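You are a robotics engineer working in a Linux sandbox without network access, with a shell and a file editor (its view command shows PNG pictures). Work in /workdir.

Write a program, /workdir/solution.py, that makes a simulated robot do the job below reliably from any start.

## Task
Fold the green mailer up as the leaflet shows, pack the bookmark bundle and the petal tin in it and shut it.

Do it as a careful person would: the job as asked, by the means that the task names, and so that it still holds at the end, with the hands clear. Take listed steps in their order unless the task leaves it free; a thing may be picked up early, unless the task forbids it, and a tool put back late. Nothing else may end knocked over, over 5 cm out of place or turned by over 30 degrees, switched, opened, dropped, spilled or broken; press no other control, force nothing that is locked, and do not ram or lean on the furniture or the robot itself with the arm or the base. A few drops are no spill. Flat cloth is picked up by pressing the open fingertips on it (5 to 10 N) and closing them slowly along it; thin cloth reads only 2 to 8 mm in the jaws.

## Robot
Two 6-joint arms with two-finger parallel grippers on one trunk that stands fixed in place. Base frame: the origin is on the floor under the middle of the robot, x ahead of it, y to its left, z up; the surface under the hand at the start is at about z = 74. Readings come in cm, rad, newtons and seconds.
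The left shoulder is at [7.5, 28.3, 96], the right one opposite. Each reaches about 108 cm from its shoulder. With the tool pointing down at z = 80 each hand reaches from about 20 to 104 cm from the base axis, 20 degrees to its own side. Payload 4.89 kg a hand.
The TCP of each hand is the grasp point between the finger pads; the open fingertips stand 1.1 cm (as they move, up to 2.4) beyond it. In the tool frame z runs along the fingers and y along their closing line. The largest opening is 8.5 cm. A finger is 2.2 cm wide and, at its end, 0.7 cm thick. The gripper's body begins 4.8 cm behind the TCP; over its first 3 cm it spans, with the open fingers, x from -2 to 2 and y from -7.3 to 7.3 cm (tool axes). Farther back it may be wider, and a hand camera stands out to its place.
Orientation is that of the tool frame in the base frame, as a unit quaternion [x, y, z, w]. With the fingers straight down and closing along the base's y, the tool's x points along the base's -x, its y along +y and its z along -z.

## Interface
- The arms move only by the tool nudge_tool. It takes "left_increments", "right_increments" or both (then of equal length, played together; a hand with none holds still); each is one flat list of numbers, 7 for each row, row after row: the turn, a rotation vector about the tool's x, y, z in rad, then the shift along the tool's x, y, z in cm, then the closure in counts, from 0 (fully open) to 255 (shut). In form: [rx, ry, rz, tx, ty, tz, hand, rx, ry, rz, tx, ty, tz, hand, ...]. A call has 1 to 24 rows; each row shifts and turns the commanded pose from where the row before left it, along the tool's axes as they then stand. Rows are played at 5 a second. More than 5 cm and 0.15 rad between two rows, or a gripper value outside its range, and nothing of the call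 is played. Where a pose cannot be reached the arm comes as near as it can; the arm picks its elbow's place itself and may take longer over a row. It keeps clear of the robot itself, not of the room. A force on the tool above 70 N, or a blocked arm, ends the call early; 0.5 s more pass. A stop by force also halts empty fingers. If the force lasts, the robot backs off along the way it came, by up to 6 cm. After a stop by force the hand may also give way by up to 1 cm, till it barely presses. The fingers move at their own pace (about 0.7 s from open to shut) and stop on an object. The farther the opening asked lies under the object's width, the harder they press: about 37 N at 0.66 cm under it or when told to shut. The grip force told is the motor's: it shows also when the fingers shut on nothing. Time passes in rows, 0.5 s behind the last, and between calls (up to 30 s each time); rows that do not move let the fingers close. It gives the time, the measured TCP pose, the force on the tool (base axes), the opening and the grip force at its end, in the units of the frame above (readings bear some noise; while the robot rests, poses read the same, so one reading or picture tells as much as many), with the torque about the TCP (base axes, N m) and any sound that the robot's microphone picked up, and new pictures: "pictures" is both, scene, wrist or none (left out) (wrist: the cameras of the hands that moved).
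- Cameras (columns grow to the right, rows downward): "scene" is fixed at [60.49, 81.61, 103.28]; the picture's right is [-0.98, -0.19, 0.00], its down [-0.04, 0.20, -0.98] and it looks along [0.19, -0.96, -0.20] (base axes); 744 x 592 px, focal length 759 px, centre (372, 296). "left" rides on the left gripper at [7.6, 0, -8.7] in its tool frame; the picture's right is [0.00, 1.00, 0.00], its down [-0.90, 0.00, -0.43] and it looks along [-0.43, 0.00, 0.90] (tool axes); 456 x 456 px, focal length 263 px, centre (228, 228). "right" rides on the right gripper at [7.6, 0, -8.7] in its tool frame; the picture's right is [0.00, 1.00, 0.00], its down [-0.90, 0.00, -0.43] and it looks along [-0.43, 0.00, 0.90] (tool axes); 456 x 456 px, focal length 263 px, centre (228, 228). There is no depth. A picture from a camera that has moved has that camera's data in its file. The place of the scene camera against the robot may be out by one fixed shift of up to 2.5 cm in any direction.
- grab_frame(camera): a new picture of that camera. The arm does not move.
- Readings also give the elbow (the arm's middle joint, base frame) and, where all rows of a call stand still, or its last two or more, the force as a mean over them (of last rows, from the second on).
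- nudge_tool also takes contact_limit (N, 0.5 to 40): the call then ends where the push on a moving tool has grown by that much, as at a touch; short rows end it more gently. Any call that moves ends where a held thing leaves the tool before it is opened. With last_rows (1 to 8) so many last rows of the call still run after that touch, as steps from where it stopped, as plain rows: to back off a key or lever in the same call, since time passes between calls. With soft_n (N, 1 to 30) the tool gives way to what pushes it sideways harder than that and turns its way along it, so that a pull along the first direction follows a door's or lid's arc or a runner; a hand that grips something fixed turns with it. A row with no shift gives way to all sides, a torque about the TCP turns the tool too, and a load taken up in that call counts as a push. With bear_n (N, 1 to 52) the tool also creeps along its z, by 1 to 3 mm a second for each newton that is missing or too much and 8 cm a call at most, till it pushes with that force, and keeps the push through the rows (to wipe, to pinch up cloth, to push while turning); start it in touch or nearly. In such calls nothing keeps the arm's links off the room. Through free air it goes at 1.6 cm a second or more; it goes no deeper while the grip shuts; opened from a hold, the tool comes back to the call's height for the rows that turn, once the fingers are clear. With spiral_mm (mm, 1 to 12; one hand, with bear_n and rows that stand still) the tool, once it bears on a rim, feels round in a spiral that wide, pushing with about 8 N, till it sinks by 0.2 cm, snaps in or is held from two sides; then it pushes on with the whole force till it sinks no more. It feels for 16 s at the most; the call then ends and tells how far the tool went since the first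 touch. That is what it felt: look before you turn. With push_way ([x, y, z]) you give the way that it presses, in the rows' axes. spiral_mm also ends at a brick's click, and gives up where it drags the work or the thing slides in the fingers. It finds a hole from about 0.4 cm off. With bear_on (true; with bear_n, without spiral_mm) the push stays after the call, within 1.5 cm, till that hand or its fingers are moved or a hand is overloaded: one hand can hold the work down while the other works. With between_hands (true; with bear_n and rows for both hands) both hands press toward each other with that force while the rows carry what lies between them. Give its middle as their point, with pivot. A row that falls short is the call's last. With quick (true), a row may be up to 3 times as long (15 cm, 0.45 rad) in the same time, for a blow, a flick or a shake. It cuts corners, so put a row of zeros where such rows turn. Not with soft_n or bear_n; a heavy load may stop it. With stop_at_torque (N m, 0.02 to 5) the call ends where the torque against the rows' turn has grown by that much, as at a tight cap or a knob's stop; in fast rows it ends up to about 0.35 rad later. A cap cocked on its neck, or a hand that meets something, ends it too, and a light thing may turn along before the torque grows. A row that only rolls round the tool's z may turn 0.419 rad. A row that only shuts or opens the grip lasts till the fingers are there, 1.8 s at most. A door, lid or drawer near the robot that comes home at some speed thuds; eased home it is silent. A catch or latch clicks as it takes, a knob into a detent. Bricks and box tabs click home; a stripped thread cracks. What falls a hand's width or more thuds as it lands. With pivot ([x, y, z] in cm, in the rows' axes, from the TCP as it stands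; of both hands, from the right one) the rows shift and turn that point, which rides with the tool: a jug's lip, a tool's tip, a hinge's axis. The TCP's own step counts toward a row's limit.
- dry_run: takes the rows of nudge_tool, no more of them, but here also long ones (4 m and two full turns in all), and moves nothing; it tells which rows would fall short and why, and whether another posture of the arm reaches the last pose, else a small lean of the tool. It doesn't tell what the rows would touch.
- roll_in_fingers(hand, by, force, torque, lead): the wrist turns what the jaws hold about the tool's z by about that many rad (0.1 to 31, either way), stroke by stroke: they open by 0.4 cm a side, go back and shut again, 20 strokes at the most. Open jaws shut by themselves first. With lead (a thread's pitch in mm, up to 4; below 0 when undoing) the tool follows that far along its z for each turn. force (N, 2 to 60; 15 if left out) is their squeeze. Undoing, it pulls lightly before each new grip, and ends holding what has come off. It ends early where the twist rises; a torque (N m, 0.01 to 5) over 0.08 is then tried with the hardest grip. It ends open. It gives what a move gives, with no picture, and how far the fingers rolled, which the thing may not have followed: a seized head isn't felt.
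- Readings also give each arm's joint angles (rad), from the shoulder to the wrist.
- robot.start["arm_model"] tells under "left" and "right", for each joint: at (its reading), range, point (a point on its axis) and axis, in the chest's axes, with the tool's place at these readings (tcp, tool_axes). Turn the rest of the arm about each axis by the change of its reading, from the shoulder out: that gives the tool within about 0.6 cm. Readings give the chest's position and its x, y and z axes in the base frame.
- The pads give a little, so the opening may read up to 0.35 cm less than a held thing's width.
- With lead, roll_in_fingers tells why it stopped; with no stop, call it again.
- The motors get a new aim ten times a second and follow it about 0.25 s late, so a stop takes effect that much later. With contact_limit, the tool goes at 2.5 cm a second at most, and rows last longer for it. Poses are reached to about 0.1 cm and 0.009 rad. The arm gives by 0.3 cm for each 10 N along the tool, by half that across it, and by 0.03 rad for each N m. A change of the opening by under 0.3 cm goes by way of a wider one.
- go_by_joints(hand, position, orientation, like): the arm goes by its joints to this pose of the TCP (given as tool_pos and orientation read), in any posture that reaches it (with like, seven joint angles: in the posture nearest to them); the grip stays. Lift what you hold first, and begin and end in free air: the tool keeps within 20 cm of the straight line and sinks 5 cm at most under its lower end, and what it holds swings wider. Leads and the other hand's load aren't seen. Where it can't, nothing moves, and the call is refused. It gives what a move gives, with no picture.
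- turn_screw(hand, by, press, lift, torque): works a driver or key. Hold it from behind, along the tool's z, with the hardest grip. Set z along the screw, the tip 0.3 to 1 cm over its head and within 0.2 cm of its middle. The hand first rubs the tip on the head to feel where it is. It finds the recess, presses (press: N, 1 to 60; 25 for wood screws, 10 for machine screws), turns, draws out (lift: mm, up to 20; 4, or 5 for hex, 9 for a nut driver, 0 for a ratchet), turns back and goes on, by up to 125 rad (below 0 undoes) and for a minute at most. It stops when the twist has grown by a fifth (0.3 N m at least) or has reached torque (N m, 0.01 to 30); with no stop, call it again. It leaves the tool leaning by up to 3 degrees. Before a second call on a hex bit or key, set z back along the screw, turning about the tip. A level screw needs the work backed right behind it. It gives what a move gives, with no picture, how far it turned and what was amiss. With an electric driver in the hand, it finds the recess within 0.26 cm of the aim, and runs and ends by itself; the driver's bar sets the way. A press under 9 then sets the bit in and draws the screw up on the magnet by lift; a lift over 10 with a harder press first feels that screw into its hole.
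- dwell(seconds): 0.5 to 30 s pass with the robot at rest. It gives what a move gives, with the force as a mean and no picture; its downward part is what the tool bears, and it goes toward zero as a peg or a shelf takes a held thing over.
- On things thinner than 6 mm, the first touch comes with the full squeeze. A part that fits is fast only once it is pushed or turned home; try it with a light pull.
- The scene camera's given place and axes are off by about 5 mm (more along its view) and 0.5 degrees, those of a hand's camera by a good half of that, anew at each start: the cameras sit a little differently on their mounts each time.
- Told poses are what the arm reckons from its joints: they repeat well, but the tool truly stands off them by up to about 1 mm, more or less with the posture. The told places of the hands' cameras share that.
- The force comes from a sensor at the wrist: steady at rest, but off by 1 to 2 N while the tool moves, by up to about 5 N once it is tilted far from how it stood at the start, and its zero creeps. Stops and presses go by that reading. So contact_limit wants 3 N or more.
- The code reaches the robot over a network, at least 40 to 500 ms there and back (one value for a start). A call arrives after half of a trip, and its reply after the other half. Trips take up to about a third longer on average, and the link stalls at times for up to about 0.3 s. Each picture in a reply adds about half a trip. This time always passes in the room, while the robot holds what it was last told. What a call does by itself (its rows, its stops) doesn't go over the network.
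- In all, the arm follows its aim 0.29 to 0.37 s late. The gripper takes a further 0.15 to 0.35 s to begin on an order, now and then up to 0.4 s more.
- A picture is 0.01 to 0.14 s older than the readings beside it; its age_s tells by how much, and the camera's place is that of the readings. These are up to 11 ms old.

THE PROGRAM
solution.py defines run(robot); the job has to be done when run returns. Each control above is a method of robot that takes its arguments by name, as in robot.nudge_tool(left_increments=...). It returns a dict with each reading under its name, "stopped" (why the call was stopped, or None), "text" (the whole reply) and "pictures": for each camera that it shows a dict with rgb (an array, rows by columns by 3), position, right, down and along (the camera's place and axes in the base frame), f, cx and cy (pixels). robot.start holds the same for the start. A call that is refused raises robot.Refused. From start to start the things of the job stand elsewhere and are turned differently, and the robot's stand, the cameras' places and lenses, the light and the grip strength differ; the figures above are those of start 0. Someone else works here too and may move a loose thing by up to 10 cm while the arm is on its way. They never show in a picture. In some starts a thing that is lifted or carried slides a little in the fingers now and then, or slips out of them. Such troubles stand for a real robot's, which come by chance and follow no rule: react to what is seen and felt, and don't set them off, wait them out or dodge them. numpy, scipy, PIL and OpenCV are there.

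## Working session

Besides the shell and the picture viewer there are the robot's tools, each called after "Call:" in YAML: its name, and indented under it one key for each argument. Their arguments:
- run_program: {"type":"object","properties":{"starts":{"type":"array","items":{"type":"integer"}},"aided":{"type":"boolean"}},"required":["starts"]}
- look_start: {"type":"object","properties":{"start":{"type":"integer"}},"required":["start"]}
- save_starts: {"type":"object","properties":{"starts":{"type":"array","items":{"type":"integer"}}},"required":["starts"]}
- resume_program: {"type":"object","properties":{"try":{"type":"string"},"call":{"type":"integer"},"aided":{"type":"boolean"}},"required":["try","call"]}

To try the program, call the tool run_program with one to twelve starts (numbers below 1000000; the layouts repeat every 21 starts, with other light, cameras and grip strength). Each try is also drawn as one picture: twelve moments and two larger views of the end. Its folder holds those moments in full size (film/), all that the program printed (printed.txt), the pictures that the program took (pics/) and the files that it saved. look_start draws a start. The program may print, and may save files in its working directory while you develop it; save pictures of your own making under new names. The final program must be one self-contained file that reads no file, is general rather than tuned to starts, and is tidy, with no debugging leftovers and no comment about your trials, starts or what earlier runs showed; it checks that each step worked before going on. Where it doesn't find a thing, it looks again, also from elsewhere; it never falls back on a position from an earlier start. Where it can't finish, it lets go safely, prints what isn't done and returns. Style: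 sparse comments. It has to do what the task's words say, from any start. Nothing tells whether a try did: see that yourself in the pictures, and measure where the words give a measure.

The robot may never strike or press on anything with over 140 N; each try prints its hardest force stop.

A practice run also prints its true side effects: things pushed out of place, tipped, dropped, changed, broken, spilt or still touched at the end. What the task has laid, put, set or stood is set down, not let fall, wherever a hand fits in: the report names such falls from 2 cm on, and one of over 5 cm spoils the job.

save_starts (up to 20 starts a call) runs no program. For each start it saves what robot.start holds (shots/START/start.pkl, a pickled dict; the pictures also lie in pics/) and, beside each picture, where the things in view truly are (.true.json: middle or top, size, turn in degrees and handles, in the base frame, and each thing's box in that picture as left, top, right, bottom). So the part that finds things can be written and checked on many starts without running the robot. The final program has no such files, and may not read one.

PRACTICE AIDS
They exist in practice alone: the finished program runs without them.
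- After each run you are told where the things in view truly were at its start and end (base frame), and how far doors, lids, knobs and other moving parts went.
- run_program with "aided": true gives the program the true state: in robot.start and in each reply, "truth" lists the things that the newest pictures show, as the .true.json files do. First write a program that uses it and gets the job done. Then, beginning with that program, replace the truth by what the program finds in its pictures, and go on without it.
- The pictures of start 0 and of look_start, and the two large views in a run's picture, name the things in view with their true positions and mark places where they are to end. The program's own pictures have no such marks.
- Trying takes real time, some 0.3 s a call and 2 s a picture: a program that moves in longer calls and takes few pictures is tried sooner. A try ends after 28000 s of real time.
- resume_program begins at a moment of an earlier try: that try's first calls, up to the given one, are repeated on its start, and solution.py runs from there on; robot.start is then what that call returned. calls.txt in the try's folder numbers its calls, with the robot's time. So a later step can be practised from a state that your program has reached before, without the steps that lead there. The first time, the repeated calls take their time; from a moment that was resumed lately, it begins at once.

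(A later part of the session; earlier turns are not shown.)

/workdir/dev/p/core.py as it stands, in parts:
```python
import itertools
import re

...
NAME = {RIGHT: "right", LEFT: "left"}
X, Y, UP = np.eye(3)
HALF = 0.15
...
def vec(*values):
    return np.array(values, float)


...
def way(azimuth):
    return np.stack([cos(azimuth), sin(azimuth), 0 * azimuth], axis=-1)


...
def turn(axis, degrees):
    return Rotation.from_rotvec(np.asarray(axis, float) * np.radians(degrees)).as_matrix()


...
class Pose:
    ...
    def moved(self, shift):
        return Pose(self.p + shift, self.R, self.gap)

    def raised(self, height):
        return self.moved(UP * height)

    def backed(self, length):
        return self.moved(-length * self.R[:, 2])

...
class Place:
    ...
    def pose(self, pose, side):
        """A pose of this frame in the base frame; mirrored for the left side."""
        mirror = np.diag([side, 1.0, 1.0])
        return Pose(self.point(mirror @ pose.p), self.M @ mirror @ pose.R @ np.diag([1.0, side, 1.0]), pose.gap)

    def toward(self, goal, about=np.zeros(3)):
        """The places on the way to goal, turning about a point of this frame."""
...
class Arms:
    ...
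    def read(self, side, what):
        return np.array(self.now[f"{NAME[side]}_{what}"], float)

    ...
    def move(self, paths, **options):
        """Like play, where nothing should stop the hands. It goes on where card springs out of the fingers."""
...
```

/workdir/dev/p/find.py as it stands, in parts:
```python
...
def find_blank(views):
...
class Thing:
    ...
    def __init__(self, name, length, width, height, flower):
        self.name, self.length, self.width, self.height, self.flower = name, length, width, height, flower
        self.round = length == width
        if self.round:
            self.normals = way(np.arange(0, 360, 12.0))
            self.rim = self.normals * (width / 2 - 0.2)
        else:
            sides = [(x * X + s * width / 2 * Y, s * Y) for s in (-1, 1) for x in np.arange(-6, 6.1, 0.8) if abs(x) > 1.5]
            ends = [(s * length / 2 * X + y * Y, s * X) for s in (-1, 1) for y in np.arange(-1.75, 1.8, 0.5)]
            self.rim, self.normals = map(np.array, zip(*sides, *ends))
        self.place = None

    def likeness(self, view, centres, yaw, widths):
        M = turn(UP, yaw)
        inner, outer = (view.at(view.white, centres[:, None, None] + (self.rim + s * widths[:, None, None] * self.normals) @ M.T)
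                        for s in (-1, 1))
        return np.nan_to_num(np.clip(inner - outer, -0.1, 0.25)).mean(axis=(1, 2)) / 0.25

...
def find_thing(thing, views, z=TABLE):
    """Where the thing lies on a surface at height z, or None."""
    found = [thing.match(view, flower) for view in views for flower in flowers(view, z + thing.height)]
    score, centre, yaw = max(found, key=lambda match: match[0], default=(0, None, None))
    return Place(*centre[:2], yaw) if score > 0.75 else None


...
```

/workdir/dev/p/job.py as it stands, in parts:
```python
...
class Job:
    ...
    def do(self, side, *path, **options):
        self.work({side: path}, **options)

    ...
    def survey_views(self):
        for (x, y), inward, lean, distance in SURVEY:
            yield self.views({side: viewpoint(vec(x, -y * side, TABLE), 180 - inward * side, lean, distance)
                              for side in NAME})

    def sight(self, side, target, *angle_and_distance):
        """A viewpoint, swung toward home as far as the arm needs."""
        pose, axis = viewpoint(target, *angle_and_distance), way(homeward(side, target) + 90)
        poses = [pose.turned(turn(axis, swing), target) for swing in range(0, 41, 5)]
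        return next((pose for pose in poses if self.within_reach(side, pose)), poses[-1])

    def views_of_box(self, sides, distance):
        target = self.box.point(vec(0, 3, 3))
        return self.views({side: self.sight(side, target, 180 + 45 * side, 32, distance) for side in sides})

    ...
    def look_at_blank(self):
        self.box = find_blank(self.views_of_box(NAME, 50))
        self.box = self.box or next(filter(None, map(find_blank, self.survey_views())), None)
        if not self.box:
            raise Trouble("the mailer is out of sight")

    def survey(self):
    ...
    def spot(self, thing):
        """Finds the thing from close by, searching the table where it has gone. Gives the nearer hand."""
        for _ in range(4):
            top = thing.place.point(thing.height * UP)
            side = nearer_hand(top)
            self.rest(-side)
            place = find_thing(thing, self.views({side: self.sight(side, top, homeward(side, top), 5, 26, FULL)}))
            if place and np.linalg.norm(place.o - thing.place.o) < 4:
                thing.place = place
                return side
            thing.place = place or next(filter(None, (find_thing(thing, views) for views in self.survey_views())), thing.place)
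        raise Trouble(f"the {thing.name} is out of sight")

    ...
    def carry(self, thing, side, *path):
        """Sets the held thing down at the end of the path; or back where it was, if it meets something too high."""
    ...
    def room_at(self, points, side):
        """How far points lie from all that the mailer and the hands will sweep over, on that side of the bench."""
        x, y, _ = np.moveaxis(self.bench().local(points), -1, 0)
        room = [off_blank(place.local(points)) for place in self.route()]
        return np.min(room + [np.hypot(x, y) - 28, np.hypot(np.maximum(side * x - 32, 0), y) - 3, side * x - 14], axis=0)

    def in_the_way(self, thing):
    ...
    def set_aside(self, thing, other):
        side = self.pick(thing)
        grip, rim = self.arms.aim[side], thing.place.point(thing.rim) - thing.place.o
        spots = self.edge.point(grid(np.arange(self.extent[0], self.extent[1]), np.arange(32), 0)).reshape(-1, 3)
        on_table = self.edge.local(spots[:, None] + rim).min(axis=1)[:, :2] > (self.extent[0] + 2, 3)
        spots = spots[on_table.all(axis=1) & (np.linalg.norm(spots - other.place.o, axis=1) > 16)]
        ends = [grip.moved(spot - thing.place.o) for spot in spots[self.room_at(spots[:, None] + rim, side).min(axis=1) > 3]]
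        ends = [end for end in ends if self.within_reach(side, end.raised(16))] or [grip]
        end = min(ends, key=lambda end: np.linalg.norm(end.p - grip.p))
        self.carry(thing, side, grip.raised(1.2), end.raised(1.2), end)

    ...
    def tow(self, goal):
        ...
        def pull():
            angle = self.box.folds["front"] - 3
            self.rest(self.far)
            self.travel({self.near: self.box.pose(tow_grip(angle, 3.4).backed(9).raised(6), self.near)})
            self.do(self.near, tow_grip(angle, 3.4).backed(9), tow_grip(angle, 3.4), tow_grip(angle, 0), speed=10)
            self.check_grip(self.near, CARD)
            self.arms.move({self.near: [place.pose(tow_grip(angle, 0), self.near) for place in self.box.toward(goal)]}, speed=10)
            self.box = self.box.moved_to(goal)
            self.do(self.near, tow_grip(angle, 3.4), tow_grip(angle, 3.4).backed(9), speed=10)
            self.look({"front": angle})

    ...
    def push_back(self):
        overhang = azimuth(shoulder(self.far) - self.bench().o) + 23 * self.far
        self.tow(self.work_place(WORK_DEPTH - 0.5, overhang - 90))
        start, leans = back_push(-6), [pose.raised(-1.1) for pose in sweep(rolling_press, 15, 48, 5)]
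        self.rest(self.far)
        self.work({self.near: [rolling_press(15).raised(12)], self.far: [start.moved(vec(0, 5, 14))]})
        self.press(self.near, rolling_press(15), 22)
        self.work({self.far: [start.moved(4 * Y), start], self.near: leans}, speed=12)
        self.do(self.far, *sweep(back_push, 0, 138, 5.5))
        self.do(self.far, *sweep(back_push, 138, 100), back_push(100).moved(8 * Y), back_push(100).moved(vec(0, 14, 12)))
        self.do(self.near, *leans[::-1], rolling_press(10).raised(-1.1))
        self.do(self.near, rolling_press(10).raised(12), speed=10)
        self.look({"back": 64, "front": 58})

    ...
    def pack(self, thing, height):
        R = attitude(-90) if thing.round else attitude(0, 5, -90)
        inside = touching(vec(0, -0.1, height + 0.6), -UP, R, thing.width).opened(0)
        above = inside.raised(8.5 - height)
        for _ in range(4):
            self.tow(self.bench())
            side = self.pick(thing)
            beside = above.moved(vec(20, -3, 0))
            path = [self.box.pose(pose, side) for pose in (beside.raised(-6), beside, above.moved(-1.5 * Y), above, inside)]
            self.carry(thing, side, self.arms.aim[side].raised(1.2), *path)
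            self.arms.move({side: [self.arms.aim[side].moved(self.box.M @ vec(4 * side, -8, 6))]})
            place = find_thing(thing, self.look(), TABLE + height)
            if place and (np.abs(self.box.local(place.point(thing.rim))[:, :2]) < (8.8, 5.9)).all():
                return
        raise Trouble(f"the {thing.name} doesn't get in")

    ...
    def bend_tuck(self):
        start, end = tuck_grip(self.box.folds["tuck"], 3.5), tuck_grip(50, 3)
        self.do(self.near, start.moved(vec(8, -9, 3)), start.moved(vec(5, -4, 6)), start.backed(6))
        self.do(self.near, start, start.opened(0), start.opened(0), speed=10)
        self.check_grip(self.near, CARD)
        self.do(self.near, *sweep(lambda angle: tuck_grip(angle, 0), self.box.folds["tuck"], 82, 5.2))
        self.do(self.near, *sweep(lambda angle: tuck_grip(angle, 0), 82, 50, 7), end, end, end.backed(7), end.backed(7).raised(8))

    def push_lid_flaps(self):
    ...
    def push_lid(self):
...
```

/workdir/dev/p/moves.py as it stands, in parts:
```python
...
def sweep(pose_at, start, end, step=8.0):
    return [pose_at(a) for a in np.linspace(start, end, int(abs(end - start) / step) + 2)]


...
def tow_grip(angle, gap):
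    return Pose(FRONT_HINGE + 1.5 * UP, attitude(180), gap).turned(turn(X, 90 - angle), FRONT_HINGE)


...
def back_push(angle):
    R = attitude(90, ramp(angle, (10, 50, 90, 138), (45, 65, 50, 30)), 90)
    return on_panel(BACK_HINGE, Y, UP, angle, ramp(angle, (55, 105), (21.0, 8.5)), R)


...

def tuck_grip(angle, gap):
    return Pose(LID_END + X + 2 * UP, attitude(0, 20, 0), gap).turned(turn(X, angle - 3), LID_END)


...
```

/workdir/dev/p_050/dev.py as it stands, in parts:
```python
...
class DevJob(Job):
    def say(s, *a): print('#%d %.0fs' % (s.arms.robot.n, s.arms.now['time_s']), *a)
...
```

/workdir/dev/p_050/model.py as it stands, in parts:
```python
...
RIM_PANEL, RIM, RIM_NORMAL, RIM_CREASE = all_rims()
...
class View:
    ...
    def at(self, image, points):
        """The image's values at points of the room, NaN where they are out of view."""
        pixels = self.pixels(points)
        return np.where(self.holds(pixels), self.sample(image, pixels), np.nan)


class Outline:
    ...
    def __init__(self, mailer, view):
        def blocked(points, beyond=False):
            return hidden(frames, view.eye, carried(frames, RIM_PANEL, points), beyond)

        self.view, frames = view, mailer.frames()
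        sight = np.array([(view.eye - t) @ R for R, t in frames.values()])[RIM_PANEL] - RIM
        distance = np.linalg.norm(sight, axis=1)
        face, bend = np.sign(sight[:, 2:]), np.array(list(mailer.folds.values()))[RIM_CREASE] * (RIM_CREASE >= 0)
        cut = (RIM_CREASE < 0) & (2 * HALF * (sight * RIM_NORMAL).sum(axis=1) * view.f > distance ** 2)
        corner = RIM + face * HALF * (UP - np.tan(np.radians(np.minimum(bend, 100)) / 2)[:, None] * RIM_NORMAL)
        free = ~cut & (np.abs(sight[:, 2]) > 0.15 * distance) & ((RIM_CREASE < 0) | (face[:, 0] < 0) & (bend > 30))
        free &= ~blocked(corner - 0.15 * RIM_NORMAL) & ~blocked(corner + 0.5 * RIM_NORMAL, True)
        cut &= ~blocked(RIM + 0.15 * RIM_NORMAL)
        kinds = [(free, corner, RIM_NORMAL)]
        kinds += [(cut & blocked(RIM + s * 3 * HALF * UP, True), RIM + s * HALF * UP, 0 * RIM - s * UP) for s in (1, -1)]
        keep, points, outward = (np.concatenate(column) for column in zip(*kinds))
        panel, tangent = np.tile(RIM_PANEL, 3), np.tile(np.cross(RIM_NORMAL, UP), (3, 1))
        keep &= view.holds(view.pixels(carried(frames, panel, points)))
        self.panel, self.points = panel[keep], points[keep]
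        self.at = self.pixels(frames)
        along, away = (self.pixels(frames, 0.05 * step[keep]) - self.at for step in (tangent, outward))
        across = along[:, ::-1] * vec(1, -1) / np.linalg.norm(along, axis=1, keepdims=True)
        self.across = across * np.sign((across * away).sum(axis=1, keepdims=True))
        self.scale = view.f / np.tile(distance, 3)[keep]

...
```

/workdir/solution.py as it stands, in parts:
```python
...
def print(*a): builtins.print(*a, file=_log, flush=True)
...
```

Call:
resume_program:
  try: "051_start46"
  call: 249
  aided: true

```text
start 46: the program ran to its end; ended at 703 s after 41 calls; force stops 0; side effects: none; picture: runs/059_start46/film.png
truly, at the start (base frame, cm): green mailer middle [71.0, -3.9, 74.1], turned -75.0 degrees; bookmark bundle middle [91.1, 27.3, 74.8], turned -129.0 degrees; green mailer inside top [71.4, -3.8, 74.3], turned -75.0 degrees; petal tin middle [95.1, -18.8, 74.9], turned -4.0 degrees; green mailer right front ear middle [65.9, -17.2, 74.1], turned to -0.0 degrees (shut 90.0, open 0.0); green mailer right wall top middle [75.0, -18.9, 74.1], turned to 0.0 degrees (shut 90.0, open 0.0); green mailer right outer wall middle [74.2, -15.8, 74.1], turned to -0.0 degrees (shut 90.0, open 0.0); green mailer right inner wall middle [75.9, -21.9, 74.1], turned to 0.0 degrees (shut 90.0, open 0.0); green mailer front wall middle [62.7, -6.2, 74.1], turned to 0.0 degrees (shut 90.0, open 0.0); green mailer left inner wall middle [66.1, 14.1, 74.1], turned to 0.0 degrees (shut 90.0, open 0.0); green mailer left wall top middle [66.9, 11.0, 74.1], turned to 0.0 degrees (shut 90.0, open 0.0); green mailer left front ear middle [59.8, 4.9, 74.1], turned to -0.0 degrees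 (shut 90.0, open 0.0); green mailer left outer wall middle [67.7, 7.9, 74.1], turned to -0.0 degrees (shut 90.0, open 0.0); green mailer right back ear middle [82.1, -12.8, 74.1], turned to 0.0 degrees (shut 90.0, open 0.0); green mailer left back ear middle [76.1, 9.3, 74.1], turned to 0.0 degrees (shut 90.0, open 0.0); green mailer back wall middle [79.2, -1.7, 74.1], turned to -0.0 degrees (shut 90.0, open 0.0)
truly, at the end (base frame, cm): green mailer middle [70.4, 6.6, 74.1], turned -94.0 degrees; green mailer right wall top middle [69.8, -2.4, 80.0], turned to 90.4 degrees (shut 90.0, open 0.0); green mailer left wall top middle [71.0, 15.6, 79.9], turned to 91.7 degrees (shut 90.0, open 0.0); green mailer right front ear middle [66.4, -2.2, 77.1], turned to 89.4 degrees (shut 90.0, open 0.0); green mailer right lid wing middle [70.4, -1.7, 78.0], turned to 88.8 degrees (shut 90.0, open 0.0); green mailer lid middle [71.1, 6.5, 80.1], turned to 93.6 degrees (shut 90.0, open 0.0); green mailer left front ear middle [67.6, 15.8, 77.1], turned to 89.4 degrees (shut 90.0, open 0.0); green mailer left lid wing middle [71.5, 14.8, 78.0], turned to 88.8 degrees (shut 90.0, open 0.0); green mailer right outer wall middle [69.8, -2.7, 77.1], turned to 89.5 degrees (shut 90.0, open 0.0); green mailer right inner wall middle [69.8, -2.0, 77.1], turned to 88.9 degrees (shut 90.0, open 0.0); green mailer tuck flap middle [65.3, 6.9, 77.8], turned to 84.1 degrees (shut 90.0, open 0.0); green mailer left outer wall middle [71.0, 15.9, 77.1], turned to 89.5 degrees (shut 90.0, open 0.0); green mailer left inner wall middle [71.0, 15.2, 77.1], turned to 87.6 degrees (shut 90.0, open 0.0); green mailer front wall middle [64.5, 7.0, 77.0], turned to 84.7 degrees (shut 90.0, open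 0.0); green mailer back wall middle [76.3, 6.2, 77.1], turned to 84.4 degrees (shut 90.0, open 0.0)
truly, parts that move: green mailer right front ear turns from 90 (shut) to 0 (open) degrees: -0 at the start, -0 to 90 on the way, 89.4 at the end; green mailer right wall top turns from 90 (shut) to 0 (open) degrees: 0 at the start, 0 to 90.4 on the way, 90.4 at the end; green mailer right outer wall turns from 90 (shut) to 0 (open) degrees: -0 at the start, -0 to 90.4 on the way, 89.5 at the end; green mailer right inner wall turns from 90 (shut) to 0 (open) degrees: 0 at the start, 0 to 89 on the way, 88.9 at the end; green mailer front wall turns from 90 (shut) to 0 (open) degrees: 0 at the start, 0 to 85 on the way, 84.7 at the end; green mailer left inner wall turns from 90 (shut) to 0 (open) degrees: 0 at the start, 0 to 87.6 on the way, 87.6 at the end; green mailer left wall top turns from 90 (shut) to 0 (open) degrees: 0 at the start, 0 to 91.7 on the way, 91.7 at the end; green mailer left front ear turns from 90 (shut) to 0 (open) degrees: -0 at the start, -0 to 89.4 on the way, 89.4 at the end
```

```bash
cd /workdir; dev/logs 059 | cut -d' ' -f1,4-
```

```text
==
#252 M 69.9 6.7 -92 F=85 L=48 T=43 B=87 | err 0.18 -0.03 0.2 L-10 T+14 B+7
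#255 10 r* F[-1 1 0] l F[1 -1 2] M 69.9 6.7 -92 F=85 B=87 L=48 T=43
#257 10 r* F[1 -9 30] l F[0 -1 2] M 69.9 6.7 -92 F=85 B=87 L=48 T=43
#259 11 r F[0 -8 31] l* F[0 0 0] g7.59 M 69.9 6.7 -92 F=85 B=87 L=48 T=43
#261 12 r F[1 -8 30] l* F[2 0 0] g4.39 M 69.9 6.7 -92 F=85 B=87 L=53 T=43
#263 12 r F[1 -7 30] l* F[0 0 1] g5.41 M 69.9 6.7 -92 F=85 L=54 T=45 B=86
#265 12 r F[1 -6 30] l* F[1 -1 1] g5.95 M 69.9 6.7 -92 F=85 L=59 T=52 B=86
#267 12 r F[0 -6 29] l* F[1 -3 2] g5.56 M 70.0 6.7 -92 F=85 L=63 T=65 B=87
#269 12 r F[0 -5 29] l* F[1 -6 3] g4.81 M 70.0 6.7 -92 F=85 L=64 T=89 B=84
#271 12 r F[0 -2 30] l* F[0 -5 3] g4.11 M 70.4 6.6 -94 F=85 L=63 T=100 B=84
#273 14 r F[-1 -2 29] l* F[-1 -4 2] g4.21 M 70.4 6.6 -94 F=85 L=68 T=95 B=84
#275 14 r F[0 -2 28] l* F[-1 -4 2] g4.21 M 70.4 6.6 -94 F=85 L=72 T=95 B=84
#277 14 r F[0 -3 28] l* F[1 1 2] g4.21 M 70.4 6.6 -94 F=85 L=76 T=91 B=84
#279 14 r F[-1 -2 28] l* F[0 -1 2] g4.11 M 70.4 6.6 -94 F=85 L=84 T=89 B=84
#281 14 r F[0 -2 28] l* F[0 -1 3] g4.11 M 70.4 6.6 -94 F=85 L=92 T=85 B=84
#283 14 r F[0 -2 29] l* F[1 0 3] g4.11 M 70.4 6.6 -94 F=85 L=94 T=84 B=84
#285 15 r F[-1 -2 28] l* F[1 1 0] g4.11 M 70.4 6.6 -94 F=85 B=84 L=94 T=84
#287 16 r* F[-1 1 -1] l F[1 1 0] g4.11 M 70.4 6.6 -94 F=85 L=94 T=84 B=84
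#290 M 70.4 6.6 -94 F=85 B=84 L=94 T=84 | err -0.11 0.05 0.2 B+3
```

```bash
cd /workdir; ls runs | tail -5; sed -n '/def push_lid(self)/,$p' dev/p/job.py; sed -n '/^def astride/,$p' dev/p/moves.py; awk 'length>120{print FILENAME": "FNR": "length}' dev/p/{core,model,find,moves,job}.py
```

```text
055_start46
056_start46
057_start46
058_start46
059_start46
    def push_lid(self):
        back, tuck = self.box.folds["back"], self.box.folds["tuck"]
        lid = self.box.folds["lid"] + back - 90
        shift, shut = Y * (5.65 + 5.8 * cos(back) - LID_HINGE[1]), {"lid": 179 - back, "tuck": 85}
        if lid < 18:
            bending = sweep(lambda angle: tuck_push(angle, lid), tuck - 12, tuck_at(lid))
        else:  # A lid that has sprung back is limp, and the push on its tuck drives the back wall out.
            lid, bending, shift = SPRUNG_LID, tuck_rebend(), 0.65 * Y
        bending, closing = ([pose.moved(shift) for pose in path] for path in (bending, sweep(lid_push, lid, 90, 2.7)))
        self.rest(self.far)
        self.press(self.far, wall_press(), 32)
        self.do(self.near, bending[0].raised(6), bending[0])
        self.do(self.near, *bending, speed=8)
        self.box = self.box.folded(AJAR)
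        self.do(self.near, *closing, speed=8)
        self.do(self.near, closing[-1].raised(8), speed=10)
        self.do(self.far, wall_press().raised(8), speed=10)
        views = self.look(shut)
        if stands_out(self.box.folded(shut), views):
            self.look(AJAR | {"back": back})

    def shut_lid(self):
        self.insist(lambda: self.folded("lid", 166 - self.box.folds["back"]), self.push_lid, "the lid stays open")


def run(robot):
    job = Job(robot)
    steps = job.steps()
    for i, (_, step) in enumerate(steps):
        try:
            step()
        except (Trouble, robot.Refused) as trouble:
            job.let_go()
            print(f"Gave up: {trouble}. Not done: {'; '.join(what for what, _ in steps[i:])}.")
            return
def astride(tuck, reach):
    """One fingertip rests on the half-shut lid and the other on the tuck, that far from its crease."""
    (along, inward), R = lid_axes(SPRUNG_LID), attitude(0, ramp(tuck, (35, 75, 108), (-7, 9, 20)), -90)
    front = LID_HINGE + 2 * X + LID_LENGTH * along + reach * lid_axes(SPRUNG_LID + tuck)[0]
    gap = ((front - LID_HINGE) @ inward + HALF) / (R[:, 1] @ inward)
    return Pose(front - R[:, 1] * gap / 2 - R[:, 2] * reach_of_fingers(gap), R, gap)


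def tuck_rebend():
    press = sweep(lambda angle: astride(angle, ramp(angle, (60, 108), (4.3, 3.45))), 30, tuck_at(SPRUNG_LID), 6)
    return [astride(30, 7.5).raised(5), astride(30, 7.5), press[0], *press]
dev/p/model.py: 177: 121
dev/p/find.py: 71: 122
dev/p/find.py: 78: 129
dev/p/job.py: 176: 127
dev/p/job.py: 228: 121
dev/p/job.py: 239: 125
dev/p/job.py: 349: 129
dev/p/job.py: 365: 121
dev/p/job.py: 511: 124
dev/p/job.py: 543: 130
```

```bash
cd /workdir; cp -r dev/p dev/p_059; python3 - <<'E'
def sub(p, pairs):
    s=open(p).read()
    for a,b in pairs:
        assert s.count(a)==1,(p,a,s.count(a))
        s=s.replace(a,b)
    open(p,'w').write(s)
sub('dev/p/core.py',[("import itertools\n",'"""Folds the green mailer, packs it and shuts it. Lengths are in cm, angles in degrees."""\nimport itertools\n')])
sub('dev/p/model.py',[("""        kinds = [(free, corner, RIM_NORMAL)]
        kinds += [(cut & blocked(RIM + s * 3 * HALF * UP, True), RIM + s * HALF * UP, 0 * RIM - s * UP) for s in (1, -1)]
""","""        kinds = [(free, corner, RIM_NORMAL)]
        kinds += [(cut & blocked(RIM + 3 * HALF * up, True), RIM + HALF * up, 0 * RIM - up) for up in (UP, -UP)]
""")])
sub('dev/p/find.py',[("""            sides = [(x * X + s * width / 2 * Y, s * Y) for s in (-1, 1) for x in np.arange(-6, 6.1, 0.8) if abs(x) > 1.5]
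""","""            beside_band = [x for x in np.arange(-6, 6.1, 0.8) if abs(x) > 1.5]
            sides = [(x * X + s * width / 2 * Y, s * Y) for s in (-1, 1) for x in beside_band]
"""),("""        M = turn(UP, yaw)
        inner, outer = (view.at(view.white, centres[:, None, None] + (self.rim + s * widths[:, None, None] * self.normals) @ M.T)
                        for s in (-1, 1))
""","""        rims = [(self.rim + s * widths[:, None, None] * self.normals) @ turn(UP, yaw).T for s in (-1, 1)]
        inner, outer = (view.at(view.white, centres[:, None, None] + rim) for rim in rims)
""")])
sub('dev/p/job.py',[
("""            thing.place = place or next(filter(None, (find_thing(thing, views) for views in self.survey_views())), thing.place)
""","""            thing.place = place or self.search(lambda views: find_thing(thing, views)) or thing.place
"""),
("""        self.box = find_blank(self.views_of_box(NAME, 50))
        self.box = self.box or next(filter(None, map(find_blank, self.survey_views())), None)
""","""        self.box = find_blank(self.views_of_box(NAME, 50)) or self.search(find_blank)
"""),
("""    def sight(self, side, target""","""    def search(self, find):
        return next(filter(None, map(find, self.survey_views())), None)

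    def sight(self, side, target"""),
("""        return np.min(room + [np.hypot(x, y) - 28, np.hypot(np.maximum(side * x - 32, 0), y) - 3, side * x - 14], axis=0)
""","""        room += [np.hypot(x, y) - 28, np.hypot(np.maximum(side * x - 32, 0), y) - 3, side * x - 14]
        return np.min(room, axis=0)
"""),
("""        ends = [grip.moved(spot - thing.place.o) for spot in spots[self.room_at(spots[:, None] + rim, side).min(axis=1) > 3]]
""","""        spots = spots[self.room_at(spots[:, None] + rim, side).min(axis=1) > 3]
        ends = [grip.moved(spot - thing.place.o) for spot in spots]
"""),
("""            self.arms.move({self.near: [place.pose(tow_grip(angle, 0), self.near) for place in self.box.toward(goal)]}, speed=10)
""","""            path = [place.pose(tow_grip(angle, 0), self.near) for place in self.box.toward(goal)]
            self.arms.move({self.near: path}, speed=10)
"""),
("""        self.do(self.far, *sweep(back_push, 138, 100), back_push(100).moved(8 * Y), back_push(100).moved(vec(0, 14, 12)))
""","""        self.do(self.far, *sweep(back_push, 138, 100), end.moved(8 * Y), end.moved(vec(0, 14, 12)))
"""),
("""        start, leans = back_push(-6), [pose.raised(-1.1) for pose in sweep(rolling_press, 15, 48, 5)]
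""","""        start, end = back_push(-6), back_push(100)
        leans = [pose.raised(-1.1) for pose in sweep(rolling_press, 15, 48, 5)]
"""),
("""            path = [self.box.pose(pose, side) for pose in (beside.raised(-6), beside, above.moved(-1.5 * Y), above, inside)]
            self.carry(thing, side, self.arms.aim[side].raised(1.2), *path)
""","""            path = [beside.raised(-6), beside, above.moved(-1.5 * Y), above, inside]
            self.carry(thing, side, self.arms.aim[side].raised(1.2), *[self.box.pose(pose, side) for pose in path])
"""),
("""        start, end = tuck_grip(self.box.folds["tuck"], 3.5), tuck_grip(50, 3)
""","""        angle = self.box.folds["tuck"]
        start, end = tuck_grip(angle, 3.5), tuck_grip(50, 3)
"""),
("""        self.do(self.near, *sweep(lambda angle: tuck_grip(angle, 0), self.box.folds["tuck"], 82, 5.2))
        self.do(self.near, *sweep(lambda angle: tuck_grip(angle, 0), 82, 50, 7), end, end, end.backed(7), end.backed(7).raised(8))
""","""        self.do(self.near, *sweep(tuck_grip, angle, 82, 5.2))
        self.do(self.near, *sweep(tuck_grip, 82, 50, 7), end, end, end.backed(7), end.backed(7).raised(8))
"""),
])
sub('dev/p/moves.py',[("def tuck_grip(angle, gap):","def tuck_grip(angle, gap=0.0):"),
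("def tuck_rebend():\n","def tuck_rebend():\n    \"\"\"Bends the tuck in once more, on a lid that has sprung back half way.\"\"\"\n")])
E
cd dev; ./mk final; cd ..; awk 'length>120{print FNR": "length}' solution.py; wc solution.py; python3 -m pyflakes solution.py 2>&1 | head -3; python3 - <<'E'
import ast,re,collections
s=open('/workdir/solution.py').read(); t=ast.parse(s)
words=collections.Counter(re.findall(r'\w+',s))
names=set()
for n in ast.walk(t):
    if isinstance(n,(ast.FunctionDef,ast.ClassDef)): names.add(n.name)
    if isinstance(n,ast.Name) and isinstance(n.ctx,ast.Store): names.add(n.id)
    if isinstance(n,ast.Attribute) and isinstance(n.ctx,ast.Store): names.add(n.attr)
    if isinstance(n,ast.arg): names.add(n.arg)
print([n for n in names if words[n]<2])
for f in ast.walk(t):
    if isinstance(f,ast.FunctionDef):
        st={n.id for n in ast.walk(f) if isinstance(n,ast.Name) and isinstance(n.ctx,ast.Store)}|{a.arg for a in f.args.args}
        ld={n.id for n in ast.walk(f) if isinstance(n,ast.Name) and isinstance(n.ctx,ast.Load)}
        if st-ld-{'_'}: print(f.name, st-ld-{'_'})
E
cd dev; python3 mock.py 0 99 0 7 2 13 | grep -v -E ' card [01]\.[0-9]$|push_front|push_back:(7|8|9|10|11)|r low|blank|carry|draw' | head -20
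```

```text
 1433  7766 66847 solution.py
python3.13: No module named pyflakes
['run']
  call 90 square_walls:6<roll_first:2<roll_sides:2 l+r sing 0.30
  call 91 square_walls:8<roll_first:2<roll_sides:2 r wrist 9.9 sing 0.20
  call 92 square_walls:11<roll_first:2<roll_sides:2 r sing 0.22
  call 102 square_walls:19<roll_first:2<roll_sides:2 r sing 0.21
  call 103 grab_front:1<square_walls:21<roll_first:2<roll_sides:2 r sing 0.29
layout 0 calls 228 time 603
  call 96 travel:6<views_of_box:2<look:4<pull:10<tow:14<square_up:1<roll_first:1<roll_sides:2 l+r hands 2.8
  call 102 square_walls:8<roll_first:2<roll_sides:2 r wrist 9.9 sing 0.29
  call 103 square_walls:11<roll_first:2<roll_sides:2 r sing 0.28
  call 113 square_walls:19<roll_first:2<roll_sides:2 r sing 0.29
layout 7 calls 246 time 678
  call 109 square_walls:6<roll_first:2<roll_sides:2 l+r sing 0.29
  call 110 square_walls:8<roll_first:2<roll_sides:2 r wrist 9.9 sing 0.20
  call 111 square_walls:11<roll_first:2<roll_sides:2 r sing 0.22
  call 121 square_walls:19<roll_first:2<roll_sides:2 r sing 0.21
  call 122 grab_front:1<square_walls:21<roll_first:2<roll_sides:2 r sing 0.29
layout 2 calls 252 time 665
  call 91 square_walls:6<roll_first:2<roll_sides:2 l+r sing 0.30
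  call 92 square_walls:8<roll_first:2<roll_sides:2 r wrist 9.9 sing 0.20
  call 93 square_walls:11<roll_first:2<roll_sides:2 r sing 0.22
```

```bash
cd /workdir; cat > tmp/x.py <<'E'
FAULT = {}
def _survey(s):
    Job.survey(s); y = s.box.yaw
    if s.edge.yaw < -120: FAULT.update(lid=66)
    elif abs(y + 137) < 3: FAULT.update(lid=55)
    elif abs(y + 75) < 3: FAULT.update(tuck=25)
    elif abs(y + 50) < 3: FAULT.update(lid=72)
    s.say('NOTE faults', FAULT)
def _lid(s):
    global lid_push, tuck_at
    a, b = lid_push, tuck_at; stop = FAULT.pop('lid', 0); less = FAULT.pop('tuck', 0)
    if stop: lid_push = lambda lid, gap=4.1: a(min(lid, stop), gap)
    if less: tuck_at = lambda lid: b(lid) - less * (lid < 85)
    try: Job.push_lid(s)
    finally: lid_push, tuck_at = a, b
DevJob.survey, DevJob.push_lid = _survey, _lid
E
cd dev; EXTRA=tmp/x.py ./mk ""
```

```text
(no output)
```

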